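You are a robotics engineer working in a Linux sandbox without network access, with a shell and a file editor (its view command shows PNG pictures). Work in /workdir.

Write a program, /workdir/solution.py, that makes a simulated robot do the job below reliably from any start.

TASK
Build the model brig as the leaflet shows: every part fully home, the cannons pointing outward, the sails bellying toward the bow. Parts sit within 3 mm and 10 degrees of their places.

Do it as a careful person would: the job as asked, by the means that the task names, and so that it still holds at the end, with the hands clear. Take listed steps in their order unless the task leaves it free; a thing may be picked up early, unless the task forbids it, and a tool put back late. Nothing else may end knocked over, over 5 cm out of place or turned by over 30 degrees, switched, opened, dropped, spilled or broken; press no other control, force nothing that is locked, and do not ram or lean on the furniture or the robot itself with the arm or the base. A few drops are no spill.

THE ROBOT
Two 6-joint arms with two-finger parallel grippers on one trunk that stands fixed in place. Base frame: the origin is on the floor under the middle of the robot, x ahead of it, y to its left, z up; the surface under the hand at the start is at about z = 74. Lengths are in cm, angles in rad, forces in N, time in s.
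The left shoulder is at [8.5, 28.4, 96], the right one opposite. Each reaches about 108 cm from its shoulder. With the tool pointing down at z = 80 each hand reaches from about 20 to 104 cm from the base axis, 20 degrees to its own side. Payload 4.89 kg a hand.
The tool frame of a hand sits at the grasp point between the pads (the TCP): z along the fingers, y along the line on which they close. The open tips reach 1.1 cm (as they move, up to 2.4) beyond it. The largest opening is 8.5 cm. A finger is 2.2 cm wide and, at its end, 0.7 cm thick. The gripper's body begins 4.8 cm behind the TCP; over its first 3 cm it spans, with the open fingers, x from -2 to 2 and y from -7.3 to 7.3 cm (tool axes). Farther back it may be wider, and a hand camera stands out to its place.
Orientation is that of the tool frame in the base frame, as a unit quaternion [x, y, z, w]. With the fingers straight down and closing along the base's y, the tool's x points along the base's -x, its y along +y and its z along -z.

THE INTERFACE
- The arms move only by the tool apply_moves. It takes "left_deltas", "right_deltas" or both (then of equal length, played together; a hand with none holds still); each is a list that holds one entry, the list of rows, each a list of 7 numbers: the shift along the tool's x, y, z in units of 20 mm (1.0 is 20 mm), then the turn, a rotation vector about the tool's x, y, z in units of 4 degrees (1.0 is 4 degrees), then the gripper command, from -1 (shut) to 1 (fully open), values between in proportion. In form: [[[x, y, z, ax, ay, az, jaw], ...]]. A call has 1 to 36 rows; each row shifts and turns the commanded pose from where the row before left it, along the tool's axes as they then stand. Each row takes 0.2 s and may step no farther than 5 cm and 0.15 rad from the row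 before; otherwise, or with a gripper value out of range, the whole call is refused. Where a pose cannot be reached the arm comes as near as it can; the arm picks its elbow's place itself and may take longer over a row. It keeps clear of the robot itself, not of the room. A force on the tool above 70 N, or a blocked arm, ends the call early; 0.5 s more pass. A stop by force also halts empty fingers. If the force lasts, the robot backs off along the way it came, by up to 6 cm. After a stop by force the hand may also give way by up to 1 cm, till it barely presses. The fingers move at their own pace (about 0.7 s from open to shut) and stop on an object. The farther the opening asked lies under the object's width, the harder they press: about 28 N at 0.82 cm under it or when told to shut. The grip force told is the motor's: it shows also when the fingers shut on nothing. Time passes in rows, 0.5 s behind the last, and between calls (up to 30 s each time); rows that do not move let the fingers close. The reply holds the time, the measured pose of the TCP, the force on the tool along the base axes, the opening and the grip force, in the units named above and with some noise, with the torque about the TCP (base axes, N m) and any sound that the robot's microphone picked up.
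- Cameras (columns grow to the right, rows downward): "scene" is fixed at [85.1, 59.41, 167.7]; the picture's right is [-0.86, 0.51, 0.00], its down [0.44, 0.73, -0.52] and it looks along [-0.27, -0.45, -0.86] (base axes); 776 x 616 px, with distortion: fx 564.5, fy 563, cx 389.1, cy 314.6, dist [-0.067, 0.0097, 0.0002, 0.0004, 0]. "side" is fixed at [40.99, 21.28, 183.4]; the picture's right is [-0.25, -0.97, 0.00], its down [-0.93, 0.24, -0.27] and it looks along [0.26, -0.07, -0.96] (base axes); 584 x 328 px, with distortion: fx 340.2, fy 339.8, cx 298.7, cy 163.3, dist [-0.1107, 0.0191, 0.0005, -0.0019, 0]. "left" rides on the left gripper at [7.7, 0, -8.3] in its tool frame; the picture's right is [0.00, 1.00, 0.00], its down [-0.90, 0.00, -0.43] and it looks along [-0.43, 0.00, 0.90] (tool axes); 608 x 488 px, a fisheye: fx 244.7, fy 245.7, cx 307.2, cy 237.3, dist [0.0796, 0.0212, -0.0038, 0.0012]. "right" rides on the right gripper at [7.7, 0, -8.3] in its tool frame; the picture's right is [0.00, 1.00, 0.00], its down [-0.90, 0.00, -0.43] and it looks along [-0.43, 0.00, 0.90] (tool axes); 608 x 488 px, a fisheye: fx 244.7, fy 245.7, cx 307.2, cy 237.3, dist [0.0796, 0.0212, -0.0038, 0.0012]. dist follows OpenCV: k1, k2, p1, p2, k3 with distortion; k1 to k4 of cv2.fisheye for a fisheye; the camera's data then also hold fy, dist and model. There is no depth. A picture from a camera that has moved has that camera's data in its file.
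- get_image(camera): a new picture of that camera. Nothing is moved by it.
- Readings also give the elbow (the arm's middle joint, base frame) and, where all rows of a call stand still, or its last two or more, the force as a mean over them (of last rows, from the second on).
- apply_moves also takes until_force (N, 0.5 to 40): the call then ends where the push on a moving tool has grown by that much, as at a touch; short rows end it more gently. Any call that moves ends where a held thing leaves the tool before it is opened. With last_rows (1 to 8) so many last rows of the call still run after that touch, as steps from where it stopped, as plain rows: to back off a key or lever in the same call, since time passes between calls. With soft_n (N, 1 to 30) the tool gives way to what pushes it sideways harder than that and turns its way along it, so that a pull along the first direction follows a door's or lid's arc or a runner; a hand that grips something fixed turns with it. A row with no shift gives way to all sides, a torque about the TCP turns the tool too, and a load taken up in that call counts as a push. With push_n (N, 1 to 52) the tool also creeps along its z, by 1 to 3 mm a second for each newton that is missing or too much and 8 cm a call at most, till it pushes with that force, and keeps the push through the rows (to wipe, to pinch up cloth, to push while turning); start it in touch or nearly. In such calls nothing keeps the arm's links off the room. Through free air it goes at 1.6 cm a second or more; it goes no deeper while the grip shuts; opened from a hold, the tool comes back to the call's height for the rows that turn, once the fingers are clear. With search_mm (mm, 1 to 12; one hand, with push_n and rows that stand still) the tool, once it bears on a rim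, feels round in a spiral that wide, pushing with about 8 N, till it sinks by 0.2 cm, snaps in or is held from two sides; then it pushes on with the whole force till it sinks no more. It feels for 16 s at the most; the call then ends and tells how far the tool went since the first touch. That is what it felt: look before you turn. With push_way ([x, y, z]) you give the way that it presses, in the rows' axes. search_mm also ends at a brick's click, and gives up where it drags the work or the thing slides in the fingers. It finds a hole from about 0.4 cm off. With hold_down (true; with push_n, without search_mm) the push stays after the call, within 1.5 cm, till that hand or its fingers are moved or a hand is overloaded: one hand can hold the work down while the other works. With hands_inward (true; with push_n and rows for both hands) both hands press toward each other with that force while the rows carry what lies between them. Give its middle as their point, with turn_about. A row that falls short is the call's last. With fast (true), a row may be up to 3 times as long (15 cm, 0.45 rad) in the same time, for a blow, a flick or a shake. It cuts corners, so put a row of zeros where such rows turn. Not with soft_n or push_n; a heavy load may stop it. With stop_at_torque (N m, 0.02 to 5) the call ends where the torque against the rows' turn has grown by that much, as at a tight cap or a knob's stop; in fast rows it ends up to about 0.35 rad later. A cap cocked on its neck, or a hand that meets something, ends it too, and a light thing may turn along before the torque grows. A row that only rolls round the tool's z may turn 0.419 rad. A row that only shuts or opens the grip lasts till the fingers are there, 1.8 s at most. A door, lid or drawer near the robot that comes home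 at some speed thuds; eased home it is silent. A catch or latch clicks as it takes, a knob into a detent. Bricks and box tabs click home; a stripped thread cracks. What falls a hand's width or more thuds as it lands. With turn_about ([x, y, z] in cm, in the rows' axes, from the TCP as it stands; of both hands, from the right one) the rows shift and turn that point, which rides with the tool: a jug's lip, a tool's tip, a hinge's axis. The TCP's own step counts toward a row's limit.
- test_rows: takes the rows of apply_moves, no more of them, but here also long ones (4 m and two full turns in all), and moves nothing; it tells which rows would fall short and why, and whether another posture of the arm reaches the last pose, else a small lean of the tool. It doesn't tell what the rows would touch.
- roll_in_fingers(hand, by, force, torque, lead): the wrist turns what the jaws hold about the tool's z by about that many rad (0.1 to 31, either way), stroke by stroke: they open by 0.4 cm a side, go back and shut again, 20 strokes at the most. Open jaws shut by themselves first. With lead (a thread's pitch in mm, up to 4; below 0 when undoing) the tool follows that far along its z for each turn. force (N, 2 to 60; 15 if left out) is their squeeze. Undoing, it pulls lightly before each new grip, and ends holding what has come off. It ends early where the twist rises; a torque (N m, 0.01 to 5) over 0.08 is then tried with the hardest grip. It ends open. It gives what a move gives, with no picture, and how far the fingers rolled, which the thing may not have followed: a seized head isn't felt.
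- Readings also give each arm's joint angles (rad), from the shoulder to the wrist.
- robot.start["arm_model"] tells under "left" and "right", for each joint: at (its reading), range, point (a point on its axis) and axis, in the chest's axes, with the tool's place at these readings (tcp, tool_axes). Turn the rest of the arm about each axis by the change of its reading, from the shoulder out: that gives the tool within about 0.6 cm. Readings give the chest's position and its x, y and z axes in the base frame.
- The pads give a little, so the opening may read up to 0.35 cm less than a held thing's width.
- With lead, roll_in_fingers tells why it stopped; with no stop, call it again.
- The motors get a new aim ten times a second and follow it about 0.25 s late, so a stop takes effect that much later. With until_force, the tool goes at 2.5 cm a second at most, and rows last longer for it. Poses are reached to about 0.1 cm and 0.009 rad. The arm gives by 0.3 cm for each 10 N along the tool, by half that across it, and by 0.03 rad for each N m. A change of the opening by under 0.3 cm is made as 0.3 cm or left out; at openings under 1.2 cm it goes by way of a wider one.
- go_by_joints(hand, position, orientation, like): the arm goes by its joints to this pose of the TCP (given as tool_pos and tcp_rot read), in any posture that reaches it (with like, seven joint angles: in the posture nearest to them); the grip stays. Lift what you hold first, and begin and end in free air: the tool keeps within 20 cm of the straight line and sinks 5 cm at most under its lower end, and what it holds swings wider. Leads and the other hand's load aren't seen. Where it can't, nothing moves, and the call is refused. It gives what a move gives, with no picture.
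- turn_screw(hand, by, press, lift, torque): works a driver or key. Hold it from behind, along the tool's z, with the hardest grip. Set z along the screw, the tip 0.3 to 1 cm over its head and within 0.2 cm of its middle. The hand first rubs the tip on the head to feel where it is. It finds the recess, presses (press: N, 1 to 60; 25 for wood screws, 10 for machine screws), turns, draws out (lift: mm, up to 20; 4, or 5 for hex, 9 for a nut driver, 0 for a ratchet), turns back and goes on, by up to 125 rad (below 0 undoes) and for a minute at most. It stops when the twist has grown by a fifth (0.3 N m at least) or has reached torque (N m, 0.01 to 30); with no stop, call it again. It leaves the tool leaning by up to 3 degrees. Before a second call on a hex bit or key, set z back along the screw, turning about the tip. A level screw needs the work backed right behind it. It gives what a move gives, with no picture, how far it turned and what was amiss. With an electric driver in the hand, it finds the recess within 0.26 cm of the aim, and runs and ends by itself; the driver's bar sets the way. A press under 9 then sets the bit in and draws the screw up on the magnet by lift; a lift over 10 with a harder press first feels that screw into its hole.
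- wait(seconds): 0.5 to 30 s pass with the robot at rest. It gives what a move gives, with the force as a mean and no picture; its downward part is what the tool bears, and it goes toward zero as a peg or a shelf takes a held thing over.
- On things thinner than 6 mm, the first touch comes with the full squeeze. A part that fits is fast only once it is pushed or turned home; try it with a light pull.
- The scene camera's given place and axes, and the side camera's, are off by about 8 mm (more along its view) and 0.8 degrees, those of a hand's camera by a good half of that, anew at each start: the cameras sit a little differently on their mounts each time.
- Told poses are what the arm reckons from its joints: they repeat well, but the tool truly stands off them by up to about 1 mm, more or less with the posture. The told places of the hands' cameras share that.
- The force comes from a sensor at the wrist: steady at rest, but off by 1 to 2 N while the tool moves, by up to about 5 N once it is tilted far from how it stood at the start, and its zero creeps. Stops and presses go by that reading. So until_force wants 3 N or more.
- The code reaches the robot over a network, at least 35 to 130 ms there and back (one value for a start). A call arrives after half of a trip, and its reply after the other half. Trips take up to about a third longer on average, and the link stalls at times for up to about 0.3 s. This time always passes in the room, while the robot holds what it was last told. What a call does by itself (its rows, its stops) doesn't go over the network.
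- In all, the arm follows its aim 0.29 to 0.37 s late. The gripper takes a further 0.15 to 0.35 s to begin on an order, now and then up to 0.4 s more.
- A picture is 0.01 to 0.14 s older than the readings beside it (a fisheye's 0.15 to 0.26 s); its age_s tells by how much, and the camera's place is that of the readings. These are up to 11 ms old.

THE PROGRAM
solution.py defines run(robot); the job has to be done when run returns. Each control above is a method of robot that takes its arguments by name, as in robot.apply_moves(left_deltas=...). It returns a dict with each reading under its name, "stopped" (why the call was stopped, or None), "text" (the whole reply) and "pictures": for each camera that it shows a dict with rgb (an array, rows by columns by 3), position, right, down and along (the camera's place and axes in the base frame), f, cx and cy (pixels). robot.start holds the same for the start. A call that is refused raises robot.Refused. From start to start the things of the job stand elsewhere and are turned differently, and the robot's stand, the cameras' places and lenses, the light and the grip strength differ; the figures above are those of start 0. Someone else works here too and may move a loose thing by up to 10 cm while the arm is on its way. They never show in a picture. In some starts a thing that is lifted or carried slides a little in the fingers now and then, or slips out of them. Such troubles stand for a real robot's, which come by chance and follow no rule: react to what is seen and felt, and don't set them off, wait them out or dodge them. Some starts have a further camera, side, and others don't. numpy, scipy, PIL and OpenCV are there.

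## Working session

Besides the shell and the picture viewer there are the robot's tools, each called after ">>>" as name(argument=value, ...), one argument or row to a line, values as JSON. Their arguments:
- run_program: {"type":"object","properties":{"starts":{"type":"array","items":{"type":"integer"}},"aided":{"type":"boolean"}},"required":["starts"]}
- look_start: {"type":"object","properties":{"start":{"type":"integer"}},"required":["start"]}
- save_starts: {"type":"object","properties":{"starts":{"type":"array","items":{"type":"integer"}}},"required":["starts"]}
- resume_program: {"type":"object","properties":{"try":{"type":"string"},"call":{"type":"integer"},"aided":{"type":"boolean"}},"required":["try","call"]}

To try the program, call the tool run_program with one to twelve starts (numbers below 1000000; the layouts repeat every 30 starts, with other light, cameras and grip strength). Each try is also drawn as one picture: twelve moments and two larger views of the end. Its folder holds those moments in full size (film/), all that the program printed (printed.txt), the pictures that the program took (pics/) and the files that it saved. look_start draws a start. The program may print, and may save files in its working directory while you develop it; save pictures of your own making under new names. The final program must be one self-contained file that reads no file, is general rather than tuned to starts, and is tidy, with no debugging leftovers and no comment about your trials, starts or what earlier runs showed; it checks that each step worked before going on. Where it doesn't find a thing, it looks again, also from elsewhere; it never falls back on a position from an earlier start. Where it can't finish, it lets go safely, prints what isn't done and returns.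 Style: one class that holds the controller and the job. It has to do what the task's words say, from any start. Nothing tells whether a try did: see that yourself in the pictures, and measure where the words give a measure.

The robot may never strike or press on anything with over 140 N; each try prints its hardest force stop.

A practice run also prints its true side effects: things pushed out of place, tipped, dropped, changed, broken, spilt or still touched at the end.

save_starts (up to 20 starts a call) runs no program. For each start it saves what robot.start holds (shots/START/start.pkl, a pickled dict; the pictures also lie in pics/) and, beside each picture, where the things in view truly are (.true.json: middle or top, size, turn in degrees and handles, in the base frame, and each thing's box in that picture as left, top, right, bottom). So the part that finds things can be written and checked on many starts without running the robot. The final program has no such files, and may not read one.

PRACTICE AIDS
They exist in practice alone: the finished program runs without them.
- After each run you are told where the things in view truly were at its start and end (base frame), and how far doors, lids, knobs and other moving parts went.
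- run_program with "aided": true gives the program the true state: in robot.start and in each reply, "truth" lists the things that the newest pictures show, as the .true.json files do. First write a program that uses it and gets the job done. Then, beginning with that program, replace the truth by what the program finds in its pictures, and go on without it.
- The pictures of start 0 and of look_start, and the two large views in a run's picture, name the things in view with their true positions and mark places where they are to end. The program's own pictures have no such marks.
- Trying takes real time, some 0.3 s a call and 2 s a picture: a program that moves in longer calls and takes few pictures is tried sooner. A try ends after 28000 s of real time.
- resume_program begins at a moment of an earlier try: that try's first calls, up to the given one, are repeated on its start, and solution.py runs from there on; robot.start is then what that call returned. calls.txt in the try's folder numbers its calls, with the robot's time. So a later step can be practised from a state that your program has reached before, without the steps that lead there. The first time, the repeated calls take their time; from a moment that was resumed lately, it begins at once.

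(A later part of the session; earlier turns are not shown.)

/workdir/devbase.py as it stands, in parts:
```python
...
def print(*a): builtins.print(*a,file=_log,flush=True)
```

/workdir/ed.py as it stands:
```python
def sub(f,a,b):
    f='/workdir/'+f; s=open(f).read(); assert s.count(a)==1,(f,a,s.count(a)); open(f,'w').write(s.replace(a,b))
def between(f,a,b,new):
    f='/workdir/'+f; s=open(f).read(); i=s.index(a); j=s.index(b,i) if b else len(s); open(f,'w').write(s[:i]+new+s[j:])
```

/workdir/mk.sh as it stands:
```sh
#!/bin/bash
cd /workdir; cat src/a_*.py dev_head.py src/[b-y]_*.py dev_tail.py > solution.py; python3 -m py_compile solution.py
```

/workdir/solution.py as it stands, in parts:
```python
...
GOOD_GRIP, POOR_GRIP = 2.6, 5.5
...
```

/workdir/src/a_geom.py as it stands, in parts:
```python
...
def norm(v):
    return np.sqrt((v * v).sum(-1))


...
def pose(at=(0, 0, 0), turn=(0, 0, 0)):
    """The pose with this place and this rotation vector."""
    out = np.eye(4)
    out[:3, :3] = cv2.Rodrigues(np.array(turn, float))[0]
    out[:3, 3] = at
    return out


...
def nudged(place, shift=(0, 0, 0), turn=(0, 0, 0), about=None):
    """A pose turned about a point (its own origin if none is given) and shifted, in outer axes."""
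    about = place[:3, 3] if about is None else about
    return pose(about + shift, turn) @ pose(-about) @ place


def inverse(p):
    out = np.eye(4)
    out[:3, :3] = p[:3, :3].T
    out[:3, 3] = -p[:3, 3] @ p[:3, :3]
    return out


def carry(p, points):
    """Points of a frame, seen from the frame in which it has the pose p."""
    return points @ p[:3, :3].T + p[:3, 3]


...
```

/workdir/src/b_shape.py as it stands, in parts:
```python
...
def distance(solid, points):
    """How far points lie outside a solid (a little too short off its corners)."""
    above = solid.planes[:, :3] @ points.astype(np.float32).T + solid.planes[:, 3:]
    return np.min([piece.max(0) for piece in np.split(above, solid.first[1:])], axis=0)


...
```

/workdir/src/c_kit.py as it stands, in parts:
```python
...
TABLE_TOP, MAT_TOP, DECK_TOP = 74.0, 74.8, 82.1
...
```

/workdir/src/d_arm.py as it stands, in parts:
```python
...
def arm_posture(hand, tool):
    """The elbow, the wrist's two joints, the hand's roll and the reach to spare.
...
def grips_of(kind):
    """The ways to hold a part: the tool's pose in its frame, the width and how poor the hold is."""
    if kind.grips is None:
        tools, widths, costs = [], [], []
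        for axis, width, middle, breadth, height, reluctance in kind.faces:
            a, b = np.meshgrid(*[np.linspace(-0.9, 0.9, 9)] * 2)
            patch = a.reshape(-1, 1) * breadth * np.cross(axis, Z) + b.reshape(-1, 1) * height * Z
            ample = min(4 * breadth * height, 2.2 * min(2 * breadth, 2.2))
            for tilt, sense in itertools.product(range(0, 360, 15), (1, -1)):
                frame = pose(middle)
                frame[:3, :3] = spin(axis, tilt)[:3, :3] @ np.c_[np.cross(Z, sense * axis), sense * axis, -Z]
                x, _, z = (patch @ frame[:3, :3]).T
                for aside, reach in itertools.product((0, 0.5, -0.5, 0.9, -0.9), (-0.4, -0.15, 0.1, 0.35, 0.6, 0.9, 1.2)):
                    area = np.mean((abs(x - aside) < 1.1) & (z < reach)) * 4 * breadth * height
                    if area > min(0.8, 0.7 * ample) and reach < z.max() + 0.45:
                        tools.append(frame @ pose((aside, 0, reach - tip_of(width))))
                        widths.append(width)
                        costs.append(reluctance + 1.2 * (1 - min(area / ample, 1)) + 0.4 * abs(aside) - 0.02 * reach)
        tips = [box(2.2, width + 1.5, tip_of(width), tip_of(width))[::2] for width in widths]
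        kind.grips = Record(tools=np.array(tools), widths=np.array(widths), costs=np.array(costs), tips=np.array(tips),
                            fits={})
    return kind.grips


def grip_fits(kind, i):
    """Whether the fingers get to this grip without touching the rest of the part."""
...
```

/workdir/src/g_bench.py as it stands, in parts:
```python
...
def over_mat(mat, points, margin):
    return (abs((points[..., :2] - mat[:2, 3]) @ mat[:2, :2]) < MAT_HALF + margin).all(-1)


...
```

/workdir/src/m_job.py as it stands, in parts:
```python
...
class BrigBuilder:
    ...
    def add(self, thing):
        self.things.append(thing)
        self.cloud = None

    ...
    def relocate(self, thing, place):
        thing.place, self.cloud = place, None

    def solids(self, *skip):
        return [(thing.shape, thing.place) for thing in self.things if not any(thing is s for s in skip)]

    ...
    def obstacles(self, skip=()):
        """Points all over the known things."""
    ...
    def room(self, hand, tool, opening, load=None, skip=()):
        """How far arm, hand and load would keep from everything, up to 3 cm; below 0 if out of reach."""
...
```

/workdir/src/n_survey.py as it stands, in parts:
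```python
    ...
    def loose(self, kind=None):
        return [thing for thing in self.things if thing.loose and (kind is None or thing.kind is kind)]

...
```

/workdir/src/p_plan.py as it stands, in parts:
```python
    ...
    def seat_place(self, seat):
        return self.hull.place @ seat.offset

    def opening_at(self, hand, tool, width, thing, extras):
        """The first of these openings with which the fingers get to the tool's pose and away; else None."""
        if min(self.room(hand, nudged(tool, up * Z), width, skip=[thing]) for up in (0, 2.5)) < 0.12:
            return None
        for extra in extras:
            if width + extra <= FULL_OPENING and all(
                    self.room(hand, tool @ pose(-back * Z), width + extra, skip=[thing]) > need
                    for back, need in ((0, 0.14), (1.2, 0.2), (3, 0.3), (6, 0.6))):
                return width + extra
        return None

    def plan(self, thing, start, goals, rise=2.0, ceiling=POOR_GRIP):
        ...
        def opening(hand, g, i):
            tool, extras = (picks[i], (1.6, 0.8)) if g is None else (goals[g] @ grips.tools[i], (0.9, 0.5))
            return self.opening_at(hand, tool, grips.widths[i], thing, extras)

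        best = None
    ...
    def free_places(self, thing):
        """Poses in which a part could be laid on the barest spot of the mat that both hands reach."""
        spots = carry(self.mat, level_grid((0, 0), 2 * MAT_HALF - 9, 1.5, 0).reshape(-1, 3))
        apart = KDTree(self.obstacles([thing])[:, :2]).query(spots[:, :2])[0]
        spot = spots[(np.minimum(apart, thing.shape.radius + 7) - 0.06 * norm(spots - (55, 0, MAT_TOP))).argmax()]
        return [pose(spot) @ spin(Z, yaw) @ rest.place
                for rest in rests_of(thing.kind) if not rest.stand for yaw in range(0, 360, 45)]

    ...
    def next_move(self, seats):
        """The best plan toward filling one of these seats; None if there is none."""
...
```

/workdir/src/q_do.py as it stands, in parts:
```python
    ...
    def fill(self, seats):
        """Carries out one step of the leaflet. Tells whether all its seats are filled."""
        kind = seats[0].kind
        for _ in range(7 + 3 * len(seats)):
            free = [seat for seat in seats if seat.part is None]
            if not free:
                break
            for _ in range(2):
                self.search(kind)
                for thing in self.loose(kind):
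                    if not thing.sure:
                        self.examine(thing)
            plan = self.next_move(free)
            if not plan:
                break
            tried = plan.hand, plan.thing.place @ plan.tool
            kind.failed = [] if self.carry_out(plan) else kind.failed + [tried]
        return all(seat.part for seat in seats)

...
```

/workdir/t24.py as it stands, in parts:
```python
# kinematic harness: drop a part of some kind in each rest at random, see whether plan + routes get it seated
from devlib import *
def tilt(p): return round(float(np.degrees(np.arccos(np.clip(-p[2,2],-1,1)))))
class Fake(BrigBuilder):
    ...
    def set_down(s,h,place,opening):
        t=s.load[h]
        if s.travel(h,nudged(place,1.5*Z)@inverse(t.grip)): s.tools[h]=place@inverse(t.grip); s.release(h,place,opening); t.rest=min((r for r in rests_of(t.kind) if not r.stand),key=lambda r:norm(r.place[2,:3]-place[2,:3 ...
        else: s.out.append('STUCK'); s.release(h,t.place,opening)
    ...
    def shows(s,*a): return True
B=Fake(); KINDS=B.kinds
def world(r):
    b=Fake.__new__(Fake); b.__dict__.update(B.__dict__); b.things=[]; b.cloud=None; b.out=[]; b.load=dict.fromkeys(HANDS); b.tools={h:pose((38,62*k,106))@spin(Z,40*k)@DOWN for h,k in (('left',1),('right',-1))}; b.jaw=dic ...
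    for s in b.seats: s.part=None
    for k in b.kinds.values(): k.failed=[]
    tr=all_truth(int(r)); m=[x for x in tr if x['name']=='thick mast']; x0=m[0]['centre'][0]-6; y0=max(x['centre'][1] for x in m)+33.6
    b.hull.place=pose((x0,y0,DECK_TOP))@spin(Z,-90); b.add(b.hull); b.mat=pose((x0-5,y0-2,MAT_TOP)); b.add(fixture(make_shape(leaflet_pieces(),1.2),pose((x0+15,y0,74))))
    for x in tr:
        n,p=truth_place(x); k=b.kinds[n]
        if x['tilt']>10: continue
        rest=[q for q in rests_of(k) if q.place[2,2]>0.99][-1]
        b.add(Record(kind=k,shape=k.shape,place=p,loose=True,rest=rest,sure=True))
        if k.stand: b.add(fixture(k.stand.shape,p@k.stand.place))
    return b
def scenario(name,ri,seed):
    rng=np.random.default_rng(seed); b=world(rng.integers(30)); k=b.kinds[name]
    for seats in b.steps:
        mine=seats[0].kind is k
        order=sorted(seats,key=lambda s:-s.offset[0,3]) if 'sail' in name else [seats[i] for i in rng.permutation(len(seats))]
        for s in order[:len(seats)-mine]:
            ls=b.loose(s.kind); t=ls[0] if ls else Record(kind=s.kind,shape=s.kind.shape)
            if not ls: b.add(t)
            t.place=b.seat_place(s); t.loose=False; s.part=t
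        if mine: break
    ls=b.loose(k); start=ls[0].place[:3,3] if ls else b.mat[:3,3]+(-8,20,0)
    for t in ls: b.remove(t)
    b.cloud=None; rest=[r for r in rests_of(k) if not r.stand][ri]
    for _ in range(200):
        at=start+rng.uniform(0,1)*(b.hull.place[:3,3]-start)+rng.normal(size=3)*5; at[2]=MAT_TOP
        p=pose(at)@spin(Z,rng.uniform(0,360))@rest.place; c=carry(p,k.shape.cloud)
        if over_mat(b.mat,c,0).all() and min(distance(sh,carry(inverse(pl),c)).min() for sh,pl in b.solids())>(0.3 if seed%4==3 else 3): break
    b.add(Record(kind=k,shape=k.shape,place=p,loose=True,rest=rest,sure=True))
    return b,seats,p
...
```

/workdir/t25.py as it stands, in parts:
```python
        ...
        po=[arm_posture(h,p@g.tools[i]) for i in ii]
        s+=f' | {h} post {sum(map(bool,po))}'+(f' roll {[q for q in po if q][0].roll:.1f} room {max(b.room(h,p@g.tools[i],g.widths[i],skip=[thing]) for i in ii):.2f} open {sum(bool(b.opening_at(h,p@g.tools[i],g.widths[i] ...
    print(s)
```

```bash
cd /workdir && cat > t26.py <<'E'
from t24 import *
name,ri,seed=sys.argv[1],int(sys.argv[2]),int(sys.argv[3])
b,seats,p=scenario(name,ri,seed+100*ri); k=b.kinds[name]; g=grips_of(k); seat=[s for s in seats if s.part is None][0]; thing=b.loose(k)[0]
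P=[q for q in b.free_places(thing) if norm(q[2,:3]-p[2,:3])<0.1]; goal=b.seat_place(seat); h='left'
for i,t in enumerate(g.tools):
    if grip_fits(k,i) and tilt(P[0]@t)<68 and tilt(goal@t)<68 and t[1,1]>0:
        T=goal@t
        print(i,t[:3,3],f'c{g.costs[i]:.2f}',tilt(T),'seat',b.opening_at(h,T,g.widths[i],thing,(0.9,0.5)),[round(b.room(h,x,g.widths[i],skip=[thing]),2) for x in (T,nudged(T,2.5*Z))],[(lambda q:q and (round(q.roll,1),round(q.spare)))(arm_posture(h,x)) for x in (T,nudged(T,5.1*Z),T@pose(-6*Z))],'pick',[b.opening_at(h,q@t,g.widths[i],thing,(1.6,.8)) for q in P])
E
python3 t26.py 'narrow sail' 0 1;python3 t26.py 'wide sail' 0 0
```

```text
1060 [-2.25   0.     2.129] c0.76 60 seat None [np.float32(0.1), np.float32(0.4)] [(np.float64(2.0), 25), (np.float64(2.0), 23), (np.float64(2.1), 23)] pick [None, None, np.float64(3.04), None, None, np.float64(3.04), None, None]
1061 [-2.033  0.     2.004] c0.49 60 seat None [np.float32(0.02), np.float32(0.4)] [(np.float64(2.0), 25), (np.float64(2.0), 23), (np.float64(2.1), 23)] pick [None, None, np.float64(3.04), None, None, np.float64(3.04), None, None]
1062 [-1.817  0.     1.879] c0.27 60 seat None [np.float32(0.02), np.float32(0.4)] [(np.float64(2.0), 25), (np.float64(2.0), 24), (np.float64(2.1), 23)] pick [None, None, None, None, None, None, None, None]
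1066 [-2.5    0.     1.696] c0.99 60 seat None [np.float32(0.1), np.float32(0.4)] [(np.float64(2.0), 25), (np.float64(2.0), 24), (np.float64(2.1), 23)] pick [None, None, np.float64(3.04), None, None, np.float64(3.04), None, None]
1067 [-2.283  0.     1.571] c0.76 60 seat None [np.float32(0.02), np.float32(0.4)] [(np.float64(2.0), 25), (np.float64(2.0), 24), (np.float64(2.1), 23)] pick [None, None, np.float64(3.04), None, None, np.float64(3.04), None, None]
1068 [-2.067  0.     1.446] c0.59 60 seat None [np.float32(0.02), np.float32(0.4)] [(np.float64(2.0), 26), (np.float64(2.0), 24), (np.float64(2.1), 24)] pick [None, None, np.float64(3.04), None, None, np.float64(3.04), None, None]
1072 [-1.783  0.     2.437] c0.79 60 seat 2.34 [np.float32(0.19), np.float32(0.4)] [(np.float64(1.9), 25), (np.float64(1.9), 23), (np.float64(2.1), 23)] pick [None, None, None, None, None, None, None, None]
1073 [-1.567  0.     2.312] c0.59 60 seat None [np.float32(0.12), np.float32(0.4)] [(np.float64(1.9), 25), (np.float64(1.9), 23), (np.float64(2.1), 23)] pick [None, None, None, None, None, None, None, None]
1077 [-2.483  0.     1.225] c1.13 60 seat None [np.float32(0.02), np.float32(0.4)] [(np.float64(2.0), 26), (np.float64(2.0), 24), (np.float64(2.1), 24)] pick [None, None, np.float64(3.04), None, None, np.float64(3.04), None, None]
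1078 [-2.267  0.     1.1  ] c1.00 60 seat None [np.float32(0.02), np.float32(0.4)] [(np.float64(2.0), 26), (np.float64(2.0), 24), (np.float64(2.1), 24)] pick [None, None, np.float64(3.04), None, None, np.float64(3.04), None, None]
1082 [-1.583  0.     2.783] c1.08 60 seat 2.34 [np.float32(0.4), np.float32(0.4)] [(np.float64(1.9), 25), (np.float64(1.9), 23), (np.float64(2.1), 23)] pick [None, None, None, None, None, None, None, None]
1083 [-1.367  0.     2.658] c0.95 60 seat 2.34 [np.float32(0.37), np.float32(0.4)] [(np.float64(1.9), 25), (np.float64(1.9), 23), (np.float64(2.1), 23)] pick [None, None, None, None, None, None, None, None]
1096 [-2.247  0.     2.127] c0.73 60 seat None [np.float32(0.02), np.float32(0.4)] [(np.float64(1.7), 38), (np.float64(1.7), 36), (np.float64(1.9), 37)] pick [None, None, None, None, None, np.float64(3.24), None, None]
1097 [-2.03   0.     2.002] c0.52 60 seat None [np.float32(-0.03), np.float32(0.4)] [(np.float64(1.7), 38), (np.float64(1.7), 36), (np.float64(1.9), 37)] pick [None, None, None, None, None, np.float64(3.24), None, None]
1098 [-1.814  0.     1.877] c0.30 60 seat None [np.float32(-0.03), np.float32(0.4)] [(np.float64(1.7), 38), (np.float64(1.7), 36), (np.float64(1.9), 37)] pick [None, None, None, None, None, np.float64(3.24), None, None]
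1102 [-2.497  0.     1.694] c0.96 60 seat None [np.float32(-0.03), np.float32(0.4)] [(np.float64(1.7), 38), (np.float64(1.7), 36), (np.float64(1.9), 37)] pick [None, None, None, None, None, np.float64(3.24), None, None]
1103 [-2.28   0.     1.569] c0.78 60 seat None [np.float32(-0.03), np.float32(0.4)] [(np.float64(1.7), 38), (np.float64(1.7), 36), (np.float64(1.9), 37)] pick [None, None, None, None, None, np.float64(3.24), None, None]
1104 [-2.064  0.     1.444] c0.62 60 seat None [np.float32(-0.03), np.float32(0.4)] [(np.float64(1.7), 38), (np.float64(1.7), 36), (np.float64(1.9), 37)] pick [None, None, None, None, None, np.float64(3.24), None, None]
1108 [-1.997  0.     2.56 ] c1.00 60 seat 2.54 [np.float32(0.32), np.float32(0.4)] [(np.float64(1.7), 37), (np.float64(1.7), 36), (np.float64(1.9), 37)] pick [None, None, None, None, None, None, None, None]
1109 [-1.78   0.     2.435] c0.84 60 seat 2.54 [np.float32(0.22), np.float32(0.4)] [(np.float64(1.7), 37), (np.float64(1.7), 36), (np.float64(1.9), 37)] pick [None, None, None, None, None, None, None, None]
1110 [-1.564  0.     2.31 ] c0.64 60 seat 2.54 [np.float32(0.17), np.float32(0.4)] [(np.float64(1.7), 37), (np.float64(1.7), 36), (np.float64(1.8), 37)] pick [None, None, None, None, None, None, None, None]
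1114 [-2.48   0.     1.223] c1.13 60 seat None [np.float32(-0.03), np.float32(0.4)] [(np.float64(1.7), 38), (np.float64(1.7), 37), (np.float64(1.9), 37)] pick [None, None, np.float64(3.24), None, None, np.float64(3.24), None, None]
1115 [-2.264  0.     1.098] c1.00 60 seat None [np.float32(-0.03), np.float32(0.4)] [(np.float64(1.7), 38), (np.float64(1.7), 37), (np.float64(1.9), 37)] pick [None, None, np.float64(3.24), None, None, np.float64(3.24), None, None]
1116 [-2.047  0.     0.973] c0.90 60 seat None [np.float32(-0.03), np.float32(0.4)] [(np.float64(1.7), 38), (np.float64(1.7), 37), (np.float64(1.9), 37)] pick [None, None, np.float64(3.24), None, None, np.float64(3.24), None, None]
1119 [-1.58   0.     2.782] c1.13 60 seat 2.54 [np.float32(0.4), np.float32(0.4)] [(np.float64(1.7), 37), (np.float64(1.7), 36), (np.float64(1.8), 37)] pick [None, None, None, None, None, None, None, None]
1120 [-1.364  0.     2.657] c0.99 60 seat 2.54 [np.float32(0.39), np.float32(0.4)] [(np.float64(1.6), 37), (np.float64(1.6), 36), (np.float64(1.8), 37)] pick [None, None, None, None, None, None, None, None]
```

```bash
cd /workdir && python3 - <<'E'
from ed import *
sub('src/d_arm.py','''                for aside, reach in itertools.product((0, 0.5, -0.5, 0.9, -0.9), (-0.4, -0.15, 0.1, 0.35, 0.6, 0.9, 1.2)):
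''','''                for aside, reach in itertools.product((0, 0.25, -0.25, 0.5, -0.5, 0.9, -0.9),
                                                      (-0.4, -0.15, 0.1, 0.35, 0.6, 0.9, 1.2)):
''')
sub('t24.py','''    for _ in range(200):
        at=start+rng.uniform(0,1)*(b.hull.place[:3,3]-start)+rng.normal(size=3)*5; at[2]=MAT_TOP''','''    for it in range(2000):
        at=start+rng.uniform(0,1)*(b.hull.place[:3,3]-start)+rng.normal(size=3)*(5+it/20); at[2]=MAT_TOP''')
sub('t24.py','''        if over_mat(b.mat,c,0).all() and min(distance(sh,carry(inverse(pl),c)).min() for sh,pl in b.solids())>(0.3 if seed%4==3 else 3): break''','''        if over_mat(b.mat,c,0).all() and KDTree(b.obstacles()[:,:2]).query(c[:,:2])[0].min()>(0.1 if seed%4==3 else 2): break''')
E
timeout 560 python3 t24.py 8 -v 'narrow sail' 'wide sail'
```

```text
     0 FAIL [-11.  13.] [60.  2.]  3s
     1 FAIL [-13.  20.] [70. 12.]  2s
     2 FAIL [-13.  19.] [60.  2.]  2s
     3 FAIL [-8. 19.] [65.  7.]  2s
     4 FAIL [-11.  18.] [65. 17.]  2s
     5 FAIL [-14.  14.] [65. 17.]  2s
     6 FAIL [-10.  17.] [75.  7.]  2s
     7 FAIL [-6. 26.] [75. -3.]  2s
narrow sail [-0.87 -0.02 -0.5 ] X X X X X X X X cpu 2.3
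     0 ok [-5. 35.] [65. -3.] Rl c1.3 w1.44 t12/12 ->0.5 | Sr c2.4 w1.44 t12/45 1s
     1 FAIL [-12.   7.] [80.  2.]  2s
     2 ok [-15.  16.] [75.  7.] Rl c2.8 w1.44 t12/12 ->0.5 | Sr c2.4 w1.44 t12/45 1s
     3 FAIL [-12.   9.] [80.  7.]  2s
     4 FAIL [-12.  10.] [65. 17.]  3s
     5 ok [-13.  14.] [70. 12.] Rl c2.8 w1.44 t12/12 ->0.5 | Sr c2.4 w1.44 t12/45 1s
     6 ok [-11.  18.] [80.  7.] Rl c1.3 w1.44 t12/12 ->0.5 | Sr c2.5 w1.44 t12/45 1s
     7 ok [-7. 23.] [80. 12.] Rl c1.3 w1.44 t12/12 ->0.5 | Sr c2.6 w1.44 t12/45 1s
narrow sail [0.84 0.   0.54] 2 X 2 X X 2 2 2 cpu 1.5
     0 ok [-12.   7.] [60.  2.] Rr c0.4 w1.64 t2/2 ->-0.5 | Sl c3.8 w1.64 t58/60 4s
     1 ok [-14.  12.] [70. 12.] Rl c0.5 w1.64 t2/2 ->-0.5 | Sl c3.8 w1.64 t58/60 3s
     2 ok [-15.   2.] [60.  2.] Rr c0.4 w1.64 t2/2 ->-0.5 | Sl c3.8 w1.64 t58/60 3s
     3 ok [-13.  19.] [65.  7.] Rl c0.4 w1.64 t2/2 ->-0.5 | Sl c3.7 w1.64 t58/60 4s
     4 ok [-18.   2.] [65. 17.] Rl c0.4 w1.64 t2/2 ->-0.5 | Sl c3.7 w1.64 t58/60 4s
     5 ok [-14.  -2.] [65. 17.] Rl c0.4 w1.64 t2/2 ->-0.5 | Sl c3.8 w1.64 t58/60 3s
     6 ok [-13.   1.] [75.  7.] Rl c0.5 w1.64 t2/2 ->-0.5 | Sl c3.8 w1.64 t58/60 3s
     7 ok [-9. 17.] [75. -3.] Rl c0.8 w1.64 t17/17 ->-0.5 | Sl c3.8 w1.64 t58/60 4s
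wide sail [-0.88 -0.02 -0.47] 2 2 2 2 2 2 2 2 cpu 3.7
     0 ok [-12.  12.] [65. -3.] Rr c2.9 w1.64 t13/13 ->0.5 | Sr c2.0 w1.64 t43/15 1s
     1 ok [-13.   8.] [80.  2.] Rl c3.0 w1.64 t13/13 ->0.5 | Sl c2.2 w1.64 t43/15 1s
     2 ok [-15.   8.] [75.  7.] Sl c2.0 w1.64 t43/15 0s
     3 FAIL [ 1. 23.] [80.  7.]  3s
     4 ok [-16.  15.] [65. 17.] Sr c2.1 w1.64 t43/15 0s
     5 ok [-14.  16.] [70. 12.] Sl c2.5 w1.64 t13/45 0s
     6 ok [-17.  10.] [80.  7.] Sl c2.0 w1.64 t43/15 0s
     7 ok [-13.  15.] [80. 12.] Sl c2.0 w1.64 t43/15 0s
wide sail [0.85 0.   0.53] 2 2 1 X 1 1 1 1 cpu 0.9
```

```bash
cd /workdir && python3 t26.py 'narrow sail' 0 1 | sed 's/np.float[0-9]*//g' | cut -c1-200; python3 t25.py 'narrow sail' 1 1;  python3 t25.py 'narrow sail' 1 4
```

```text
1524 [-2.25   0.     2.129] c0.76 60 seat None [(0.1), (0.4)] [((2.0), 25), ((2.0), 23), ((2.1), 23)] pick [None, None, (3.04), None, None, (3.04), None, None]
1525 [-2.033  0.     2.004] c0.49 60 seat None [(0.02), (0.4)] [((2.0), 25), ((2.0), 23), ((2.1), 23)] pick [None, None, (3.04), None, None, (3.04), None, None]
1526 [-1.817  0.     1.879] c0.27 60 seat None [(0.02), (0.4)] [((2.0), 25), ((2.0), 24), ((2.1), 23)] pick [None, None, None, None, None, None, None, None]
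1530 [-2.375  0.     1.913] c0.86 60 seat None [(0.1), (0.4)] [((2.0), 25), ((2.0), 23), ((2.1), 23)] pick [None, None, (3.04), None, None, (3.04), None, None]
1531 [-2.158  0.     1.788] c0.60 60 seat None [(0.02), (0.4)] [((2.0), 25), ((2.0), 24), ((2.1), 23)] pick [None, None, (3.04), None, None, (3.04), None, None]
1532 [-1.942  0.     1.663] c0.40 60 seat None [(0.02), (0.4)] [((2.0), 26), ((2.0), 24), ((2.1), 24)] pick [None, None, (3.04), None, None, (3.04), None, None]
1536 [-2.125  0.     2.346] c0.87 60 seat 2.34 [(0.17), (0.4)] [((2.0), 25), ((2.0), 23), ((2.1), 23)] pick [None, None, None, None, None, None, None, None]
1537 [-1.908  0.     2.221] c0.62 60 seat None [(0.05), (0.4)] [((2.0), 25), ((2.0), 23), ((2.1), 23)] pick [None, None, None, None, None, None, None, None]
1538 [-1.692  0.     2.096] c0.40 60 seat None [(0.02), (0.4)] [((1.9), 25), ((1.9), 24), ((2.1), 23)] pick [None, None, None, None, None, None, None, None]
1542 [-2.5    0.     1.696] c0.99 60 seat None [(0.1), (0.4)] [((2.0), 25), ((2.0), 24), ((2.1), 23)] pick [None, None, (3.04), None, None, (3.04), None, None]
1543 [-2.283  0.     1.571] c0.76 60 seat None [(0.02), (0.4)] [((2.0), 25), ((2.0), 24), ((2.1), 23)] pick [None, None, (3.04), None, None, (3.04), None, None]
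1544 [-2.067  0.     1.446] c0.59 60 seat None [(0.02), (0.4)] [((2.0), 26), ((2.0), 24), ((2.1), 24)] pick [None, None, (3.04), None, None, (3.04), None, None]
1548 [-1.783  0.     2.437] c0.79 60 seat 2.34 [(0.19), (0.4)] [((1.9), 25), ((1.9), 23), ((2.1), 23)] pick [None, None, None, None, None, None, None, None]
1549 [-1.567  0.     2.312] c0.59 60 seat None [(0.12), (0.4)] [((1.9), 25), ((1.9), 23), ((2.1), 23)] pick [None, None, None, None, None, None, None, None]
1553 [-2.483  0.     1.225] c1.13 60 seat None [(0.02), (0.4)] [((2.0), 26), ((2.0), 24), ((2.1), 24)] pick [None, None, (3.04), None, None, (3.04), None, None]
1554 [-2.267  0.     1.1  ] c1.00 60 seat None [(0.02), (0.4)] [((2.0), 26), ((2.0), 24), ((2.1), 24)] pick [None, None, (3.04), None, None, (3.04), None, None]
1558 [-1.583  0.     2.783] c1.08 60 seat 2.34 [(0.4), (0.4)] [((1.9), 25), ((1.9), 23), ((2.1), 23)] pick [None, None, None, None, None, None, None, None]
1559 [-1.367  0.     2.658] c0.95 60 seat 2.34 [(0.37), (0.4)] [((1.9), 25), ((1.9), 23), ((2.1), 23)] pick [None, None, None, None, None, None, None, None]
[80.    8.32 97.32] [67.764  8.969 75.406] hull [80.   1.6 82.1] x axis [-0.482 -0.241  0.842]
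(-45, -1, 1.44) n5 c0.7 picktilt 12 low 0.53 | left post 5 roll -0.7 room -1.21 open 0 | right post 5 roll 0.1 room -1.21 open 0
(-45, 1, 1.44) n5 c0.7 picktilt 12 low 0.53 | left post 5 roll 2.5 room -1.65 open 0 | right post 0
(-30, -1, 1.44) n5 c0.7 picktilt 27 low 0.05 | left post 5 roll -0.6 room -1.42 open 0 | right post 0
(-30, 1, 1.44) n5 c0.7 picktilt 27 low 0.05 | left post 5 roll 2.6 room -1.93 open 0 | right post 0
(-15, -1, 1.44) n5 c0.8 picktilt 42 low -0.37 | left post 5 roll -0.5 room -3.26 open 0 | right post 0
(-15, 1, 1.44) n5 c0.8 picktilt 42 low -0.37 | left post 5 roll 2.7 room -3.26 open 0 | right post 0
(0, -1, 1.44) n9 c0.3 picktilt 57 low -0.21 | left post 9 roll -0.3 room -3.30 open 0 | right post 0
(0, 1, 1.44) n9 c0.3 picktilt 57 low -0.21 | left post 9 roll 2.8 room -3.30 open 0 | right post 0
(15, -1, 1.44) n6 c0.8 picktilt 72 low -0.43 | left post 0 | right post 0
(15, 1, 1.44) n6 c0.8 picktilt 72 low -0.43 | left post 0 | right post 0
[65.   23.32 97.32] [53.24  26.751 75.406] hull [65.  16.6 82.1] x axis [-0.539  0.01   0.842]
(-45, -1, 1.44) n5 c0.7 picktilt 12 low 0.53 | left post 5 roll -0.0 room -1.49 open 0 | right post 5 roll 0.8 room -1.85 open 0
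(-45, 1, 1.44) n5 c0.7 picktilt 12 low 0.53 | left post 0 | right post 5 roll -2.4 room -1.85 open 0
(-30, -1, 1.44) n5 c0.7 picktilt 27 low 0.05 | left post 5 roll -0.0 room -4.04 open 0 | right post 0
(-30, 1, 1.44) n5 c0.7 picktilt 27 low 0.05 | left post 0 | right post 0
(-15, -1, 1.44) n5 c0.8 picktilt 42 low -0.37 | left post 5 roll -0.0 room -3.74 open 0 | right post 0
(-15, 1, 1.44) n5 c0.8 picktilt 42 low -0.37 | left post 0 | right post 0
(0, -1, 1.44) n9 c0.3 picktilt 57 low -0.21 | left post 9 roll -0.0 room -3.55 open 0 | right post 0
(0, 1, 1.44) n9 c0.3 picktilt 57 low -0.21 | left post 0 | right post 0
(15, -1, 1.44) n6 c0.8 picktilt 72 low -0.43 | left post 6 roll -0.0 room -1.91 open 0 | right post 0
(15, 1, 1.44) n6 c0.8 picktilt 72 low -0.43 | left post 0 | right post 0
```

```bash
cd /workdir && python3 - <<'E'
from ed import *
sub('src/p_plan.py','''    def opening_at(self, hand, tool, width, thing, extras):
        """The first of these openings with which the fingers get to the tool's pose and away; else None."""
        if min(self.room(hand, nudged(tool, up * Z), width, skip=[thing]) for up in (0, 2.5)) < 0.12:''','''    def opening_at(self, hand, tool, width, thing, extras, margin):
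        """The first of these extra openings with which the fingers get to the tool's pose and away; else None."""
        if min(self.room(hand, nudged(tool, up * Z), width, skip=[thing]) for up in (0, 2.5)) < margin:''')
sub('src/p_plan.py','''            tool, extras = (picks[i], (1.6, 0.8)) if g is None else (goals[g] @ grips.tools[i], (0.9, 0.5))
            return self.opening_at(hand, tool, grips.widths[i], thing, extras)
''','''            tool, extras = (picks[i], (1.6, 0.8)) if g is None else (goals[g] @ grips.tools[i], (0.9, 0.5))
            return self.opening_at(hand, tool, grips.widths[i], thing, extras, 0.12 if ceiling == GOOD_GRIP else 0.05)
''')
sub('t24.py','''    b.add(Record(kind=k,shape=k.shape,place=p,loose=True,rest=rest,sure=True))
    return''','''    b.add(Record(kind=k,shape=k.shape,place=jig(p,rest),loose=True,rest=rest,sure=True))
    return''')
sub('t24.py','''B=Fake();''','''NOISE=np.random.default_rng(1)
def jig(p,rest): return p if p[2,2]>0.99 else nudged(p,NOISE.normal(size=3)*0.04,np.radians(NOISE.normal(size=3)*1.5)*(1 if 'sail' not in rest.kind.name else 0.2)+np.radians(NOISE.normal()*2.5)*p[:3,1]*('sail' in rest.kind.name),carry(p,rest.centre))
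B=Fake();''')
sub('t24.py','''key=lambda r:norm(r.place[2,:3]-place[2,:3]))''','''key=lambda r:norm(r.place[2,:3]-place[2,:3])); s.relocate(t,jig(place,t.rest))''')
E
sed -i 's/(0.9,0.5))/(0.9,0.5),0.05)/; s/(1.6,0.8))/(1.6,0.8),0.05)/; s/(1.6,.8))/(1.6,.8),0.05)/' t25.py t26.py
timeout 560 python3 t24.py 12 -v 'narrow sail' | head -13; timeout 560 python3 t24.py 12 'wide sail'
```

```text
     0 ok [-11.  13.] [60.  2.] Rr c0.4 w1.44 t2/1 ->-0.5 | Sl c3.6 w1.44 t59/60 4s
     1 ok [-13.  20.] [70. 12.] Rl c0.4 w1.44 t1/1 ->-0.5 | Sl c3.7 w1.44 t59/60 3s
     2 ok [-13.  19.] [60.  2.] Sl c3.7 w1.44 t61/60 2s
     3 FAIL [-8. 19.] [65.  7.] Rl c0.4 w1.44 t2/1 ->-0.5 | NOROUTE | STUCK | Rl c0.4 w1.44 t2/1 ->-0.5 | NOROUTE | STUCK | Rl c0.4 w1.44 t2/1 ->-0.5 23s
     4 ok [-11.  18.] [65. 17.] Rl c0.4 w1.44 t2/1 ->-0.5 | Sl c3.6 w1.44 t57/60 3s
     5 ok [-14.  14.] [65. 17.] Rl c0.4 w1.44 t3/1 ->-0.5 | Sl c3.7 w1.44 t60/60 3s
     6 ok [-10.  17.] [75.  7.] Rl c0.4 w1.44 t1/1 ->-0.5 | Sl c3.6 w1.44 t56/60 3s
     7 ok [-6. 26.] [75. -3.] Rl c0.4 w1.44 t2/1 ->-0.5 | Sl c3.7 w1.44 t59/60 3s
     8 ok [-6. 29.] [65. 17.] Rl c0.4 w1.44 t3/1 ->-0.5 | Sl c3.7 w1.44 t60/60 3s
     9 ok [-10.  18.] [70.  7.] Rl c0.4 w1.44 t3/1 ->-0.5 | Sl c3.6 w1.44 t58/60 4s
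     10 ok [-10.  18.] [65. -3.] Rr c0.4 w1.44 t2/1 ->-0.5 | Sl c3.6 w1.44 t57/60 3s
     11 ok [-17.  14.] [70.  7.] Rl c0.4 w1.44 t2/1 ->-0.5 | Sl c3.6 w1.44 t57/60 3s
narrow sail [-0.87 -0.02 -0.5 ] 2 2 1 X 2 2 2 2 2 2 2 2 cpu 5.0
     10 FAIL [-16.   8.] [65. -3.]  2s
wide sail [-0.88 -0.02 -0.47] 2 2 2 2 2 2 5 2 2 3 X 2 cpu 4.1
     3 FAIL [ 1. 23.] [80.  7.]  3s
     7 ok [-13.  15.] [80. 12.] Sl c2.0 w1.64 t42/15 | NOROUTE | Rl c1.5 w1.64 t16/13 ->0.5 | Rr c1.6 w1.64 t19/13 ->0.5 | Sl c2.0 w1.64 t41/15 1s
     10 FAIL [-9. 16.] [70. 17.]  2s
     11 FAIL [-8. 19.] [70. 12.] Sl c2.4 w1.64 t14/45 | NOROUTE | Rr c1.8 w1.64 t15/13 ->0.5 | NOROUTE | STUCK | Sl c2.5 w1.64 t15/45 | NOROUTE 7s
wide sail [0.85 0.   0.53] 2 2 1 X 1 1 1 4 1 2 X X cpu 1.6Traceback (most recent call last):
  File "/workdir/t24.py", line 75, in <module>
    print(name,rest.place[2,:3].round(2),' '.join(res),f'cpu {(time.process_time()-T)/N:.1f}',flush=True)
    ~~~~~^^^^^^^^^^^^^^^^^^^^^^^^^^^^^^^^^^^^^^^^^^^^^^^^^^^^^^^^^^^^^^^^^^^^^^^^^^^^^^^^^^^^^^^^^^^^^^^^
BrokenPipeError: [Errno 32] Broken pipe
Exception ignored on flushing sys.stdout:
BrokenPipeError: [Errno 32] Broken pipe
```

```bash
cd /workdir && (timeout 570 python3 t24.py 8 cannon boat 'deck house' > h1.txt 2>&1 & timeout 570 python3 t24.py 8 helm mast topmast pennant > h2.txt 2>&1; wait); cut -c1-250 h1.txt h2.txt
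```

```text
     3 FAIL [-11.  23.] [65.  7.]  18s
     5 FAIL [-9.  8.] [65. 17.]  9s
cannon [-1.  0.  0.] 3 2 3 X 2 X 3 3 cpu 14.8
     4 FAIL [-12.   2.] [65. 17.] Rl c0.1 w2.2 t0/0 ->1.0 19s
cannon [1. 0. 0.] 3 2 3 3 X 3 3 3 cpu 12.5
     1 FAIL [-11.   9.] [70. 12.] Rl c3.4 w4.1 t6/9 ->-0.6 42s
     2 FAIL [-10.   0.] [65. -3.] Rl c0.1 w2.2 t0/0 ->1.0 40s
     3 FAIL [-7.  8.] [80.  2.] Rl c0.1 w1.8 t0/0 ->1.0 34s
     4 FAIL [-11.   1.] [80.  7.] Rl c0.1 w2.2 t0/0 ->1.0 29s
     7 FAIL [-8.  4.] [80. 12.] Rl c2.8 w5.9 t0/0 ->1.0 15s
cannon [-0.8   0.   -0.59] 3 X X X X 3 3 X cpu 27.2
helm [-1.  0.  0.] 2 2 2 2 2 2 3 2 cpu 7.0
helm [ 0.   -1.    0.08] 2 1 2 1 2 2 2 2 cpu 3.7
     0 FAIL [ -8. -15.] [65. 12.]  10s
     1 FAIL [-13.  -5.] [70. 12.]  9s
     2 FAIL [-10.  10.] [65. -3.]  12s
     3 FAIL [-13.  21.] [80.  2.]  7s
     4 FAIL [ -9. -17.] [80.  7.]  7s
     5 FAIL [ -7. -21.] [80.  7.]  7s
     6 FAIL [-10. -18.] [80.  7.]  8s
     7 FAIL [-8. -5.] [80. 12.]  7s
helm [-0.61 -0.78 -0.18] X X X X X X X X cpu 8.5
     0 FAIL [ -8. -22.] [65. 12.]  11s
     1 FAIL [-20.  -4.] [70.  7.]  11s
     2 FAIL [ -9. -16.] [65.  7.]  14s
     3 FAIL [-9.  2.] [70.  7.]  11s
     4 FAIL [-20. -16.] [80.  7.]  8s
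     5 FAIL [-12.  10.] [80.  2.]  7s
     6 FAIL [-15. -17.] [65.  7.]  14s
     7 FAIL [-14.  -2.] [60.  7.]  12s
helm [ 0.61 -0.78 -0.18] X X X X X X X X cpu 10.9
helm [0. 0. 1.] 1 1 1 1 1 1 1 2 cpu 4.9
     7 FAIL [  1. -29.] [75. -3.] Rr c0.2 w1.4 t0/0 ->1.0 5s
mast [-1.    0.   -0.02] 3 1 4 2 2 3 2 X cpu 1.5
topmast [ 0.98 -0.11 -0.15] 3 3 2 4 2 2 5 3 cpu 2.4
topmast [-0.92 -0.38 -0.13] 2 3 3 3 2 3 2 2 cpu 4.8
     1 ok [ -8. -38.] [70. 12.] NOROUTE | Rr c4.0 w0.92 t52/45 ->1.0 NOROUTE-pick | NOROUTE | Rr c4.0 w0.92 t52/45 ->1.0 NOROUTE-pick | Rl c4.0 w0.92 t52/45 ->1.0 | Sl c0.1 w0.6 t0/0 3s
topmast [-0.79  0.6  -0.12] 2 4 2 2 2 3 3 2 cpu 3.4
topmast [0. 0. 1.] 1 1 1 1 1 1 1 1 cpu 0.2
     7 FAIL [-7. 12.] [75. -3.]  11s
pennant [0. 1. 0.] 2 2 3 3 2 2 3 X cpu 11.1
```

```bash
cd /workdir && sed -i 's/order=sorted(seats,key=lambda s:-s.offset\[0,3\])/order=sorted(seats,key=lambda s:s.offset[0,3]*(1 if "FORE" in os.environ else -1))/; s/^from devlib import \*/from devlib import *\nimport os/' t24.py && FORE=1 timeout 500 python3 t24.py 6 -v 'narrow sail' 'wide sail' | cut -c1-200
```

```text
     0 FAIL [-11.  13.] [60.  2.]  3s
     1 FAIL [-13.  20.] [70. 12.]  2s
     2 FAIL [-13.  19.] [60.  2.]  2s
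     3 FAIL [-8. 19.] [65.  7.]  3s
     4 FAIL [-11.  18.] [65. 17.]  2s
     5 FAIL [-14.  14.] [65. 17.]  2s
narrow sail [-0.87 -0.02 -0.5 ] X X X X X X cpu 2.5
     0 ok [-5. 35.] [65. -3.] Rl c1.3 w1.44 t11/12 ->0.5 | Sr c2.5 w1.44 t15/45 1s
     1 FAIL [-12.   7.] [80.  2.]  2s
     2 ok [-15.  16.] [75.  7.] Rl c2.8 w1.44 t12/12 ->0.5 | Sr c2.5 w1.44 t13/45 1s
     3 FAIL [-12.   9.] [80.  7.]  2s
     4 FAIL [-12.  10.] [65. 17.]  3s
     5 FAIL [-13.  14.] [70. 12.]  2s
narrow sail [0.84 0.   0.54] 2 X 2 X X X cpu 2.0
     0 FAIL [-12.   7.] [60.  2.]  10s
     1 FAIL [-14.  12.] [70. 12.]  2s
     2 FAIL [-15.   2.] [60.  2.]  3s
     3 FAIL [-13.  19.] [65.  7.]  3s
     4 FAIL [-18.   2.] [65. 17.]  2s
     5 FAIL [-14.  -2.] [65. 17.]  2s
wide sail [-0.88 -0.02 -0.47] X X X X X X cpu 4.0
     0 FAIL [-12.  12.] [65. -3.]  4s
     1 FAIL [-13.   8.] [80.  2.]  3s
     2 ok [-12. -22.] [75.  7.] Sr c1.9 w1.64 t41/15 0s
     3 FAIL [ 1. 23.] [80.  7.]  3s
     4 ok [-16.  15.] [65. 17.] Rl c1.5 w1.64 t17/13 ->0.5 | Sl c1.9 w1.64 t42/15 1s
     5 ok [-14.  16.] [70. 12.] Rl c1.5 w1.64 t17/13 ->0.5 | Sr c2.5 w1.64 t17/45 1s
wide sail [0.85 0.   0.53] X X 1 X 2 2 cpu 2.2
```

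```bash
cd /workdir && python3 - <<'E'
from ed import *
sub('src/q_do.py','''            plan = self.next_move(free)
''','''            # The hand can bring a fallen sail to the aft mast only, so the fore mast is rigged first.
            plan = self.next_move(free[:1] if kind.stand else free)
''')
E
sed -i 's/s.part=Record(place=b.seat_place(s))/XX/' t9.py; ./mk.sh; (timeout 280 python3 t9.py $(seq 0 14) > h1.txt 2>&1 & timeout 280 python3 t9.py $(seq 15 29) > h2.txt 2>&1; wait); cut -c1-330 h1.txt h2.txt
```

```text
0 cpu 13: cannon RELAY l c1.7 w1.6 up1.0->1.0 t15/15 5s
1 cpu 29: cannon l c0.6 w1.6 up1.0->1.0 t0/0 4s | cannon l c0.6 w1.6 up1.0->1.0 t0/0 4s | cannon r c0.6 w1.6 up1.0->1.0 t0/0 4s | cannon RELAY l c2.8 w4.1 up1.0->1.0 t0/0 14s
2 cpu 4: 
3 cpu 32: cannon l c0.6 w1.6 up1.0->1.0 t0/0 3s | cannon RELAY l c2.8 w4.1 up1.0->1.0 t0/0 7s | boat RELAY l c2.8 w5.9 up1.0->1.0 t0/0 14s
4 cpu 3: 
5 cpu 17: cannon RELAY l c2.8 w4.1 up1.0->1.0 t0/0 9s
6 cpu 21: cannon r c0.6 w1.6 up1.0->1.0 t0/0 3s | cannon RELAY l c1.8 w1.6 up1.0->1.0 t30/30 8s | boat l c2.5 w2.2 up1.0->1.0 t45/45 3s
7 cpu 37: cannon l c0.6 w1.6 up1.0->1.0 t0/0 3s | cannon l c0.6 w1.6 up1.0->1.0 t0/0 4s | cannon RELAY l c2.8 w4.1 up1.0->1.0 t0/0 9s | boat RELAY l c2.8 w5.9 up1.0->1.0 t0/0 16s
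8 cpu 6: 
9 cpu 28: cannon l c0.7 w1.6 up1.0->1.0 t0/0 7s | cannon r c0.7 w1.6 up1.0->1.0 t0/0 6s | cannon l c1.6 w1.6 up1.0->1.0 t15/15 4s | cannon RELAY r c3.1 w4.1 up1.0->1.0 t15/15 9s | narrow sail l c2.0 w1.44 up1.0->1.0 t30/30 0s
10 cpu 6: 
11 cpu 4: 
12 cpu 3: 
13 cpu 24: cannon l c0.6 w1.6 up1.0->1.0 t0/0 4s | cannon RELAY l c2.5 w1.6 up1.0->1.0 t30/30 5s | cannon RELAY l c2.9 w4.1 up1.0->1.0 t0/0 8s
14 cpu 4: 
15 cpu 7: 
16 cpu 25: cannon RELAY l c1.0 w1.6 up1.0->1.0 t0/0 6s | boat RELAY l c2.8 w5.9 up1.0->1.0 t0/0 13s
17 cpu 3: 
18 cpu 6: 
19 cpu 7: cannon l c2.1 w1.6 up1.0->1.0 t30/30 1s
20 cpu 4: 
21 cpu 3: 
22 cpu 20: cannon l c0.7 w1.6 up1.0->1.0 t0/0 3s | cannon l c0.7 w1.6 up1.0->1.0 t0/0 4s | cannon RELAY l c2.8 w4.1 up1.0->1.0 t0/0 8s
23 cpu 3: 
24 cpu 31: cannon l c0.6 w1.6 up1.0->1.0 t0/0 6s | cannon l c0.8 w1.6 up1.0->1.0 t0/0 4s | cannon l c2.1 w1.6 up1.0->1.0 t30/30 5s | cannon RELAY l c2.8 w4.1 up1.0->1.0 t0/0 14s
25 cpu 28: cannon r c0.6 w1.6 up1.0->1.0 t0/0 4s | cannon l c0.8 w1.6 up1.0->1.0 t0/0 4s | cannon RELAY r c2.8 w4.1 up1.0->1.0 t0/0 16s
26 cpu 3: 
27 cpu 24: cannon l c0.6 w1.6 up1.0->1.0 t0/0 3s | cannon RELAY l c2.9 w4.1 up1.0->1.0 t0/0 12s
28 cpu 3: 
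29 cpu 10: 
```

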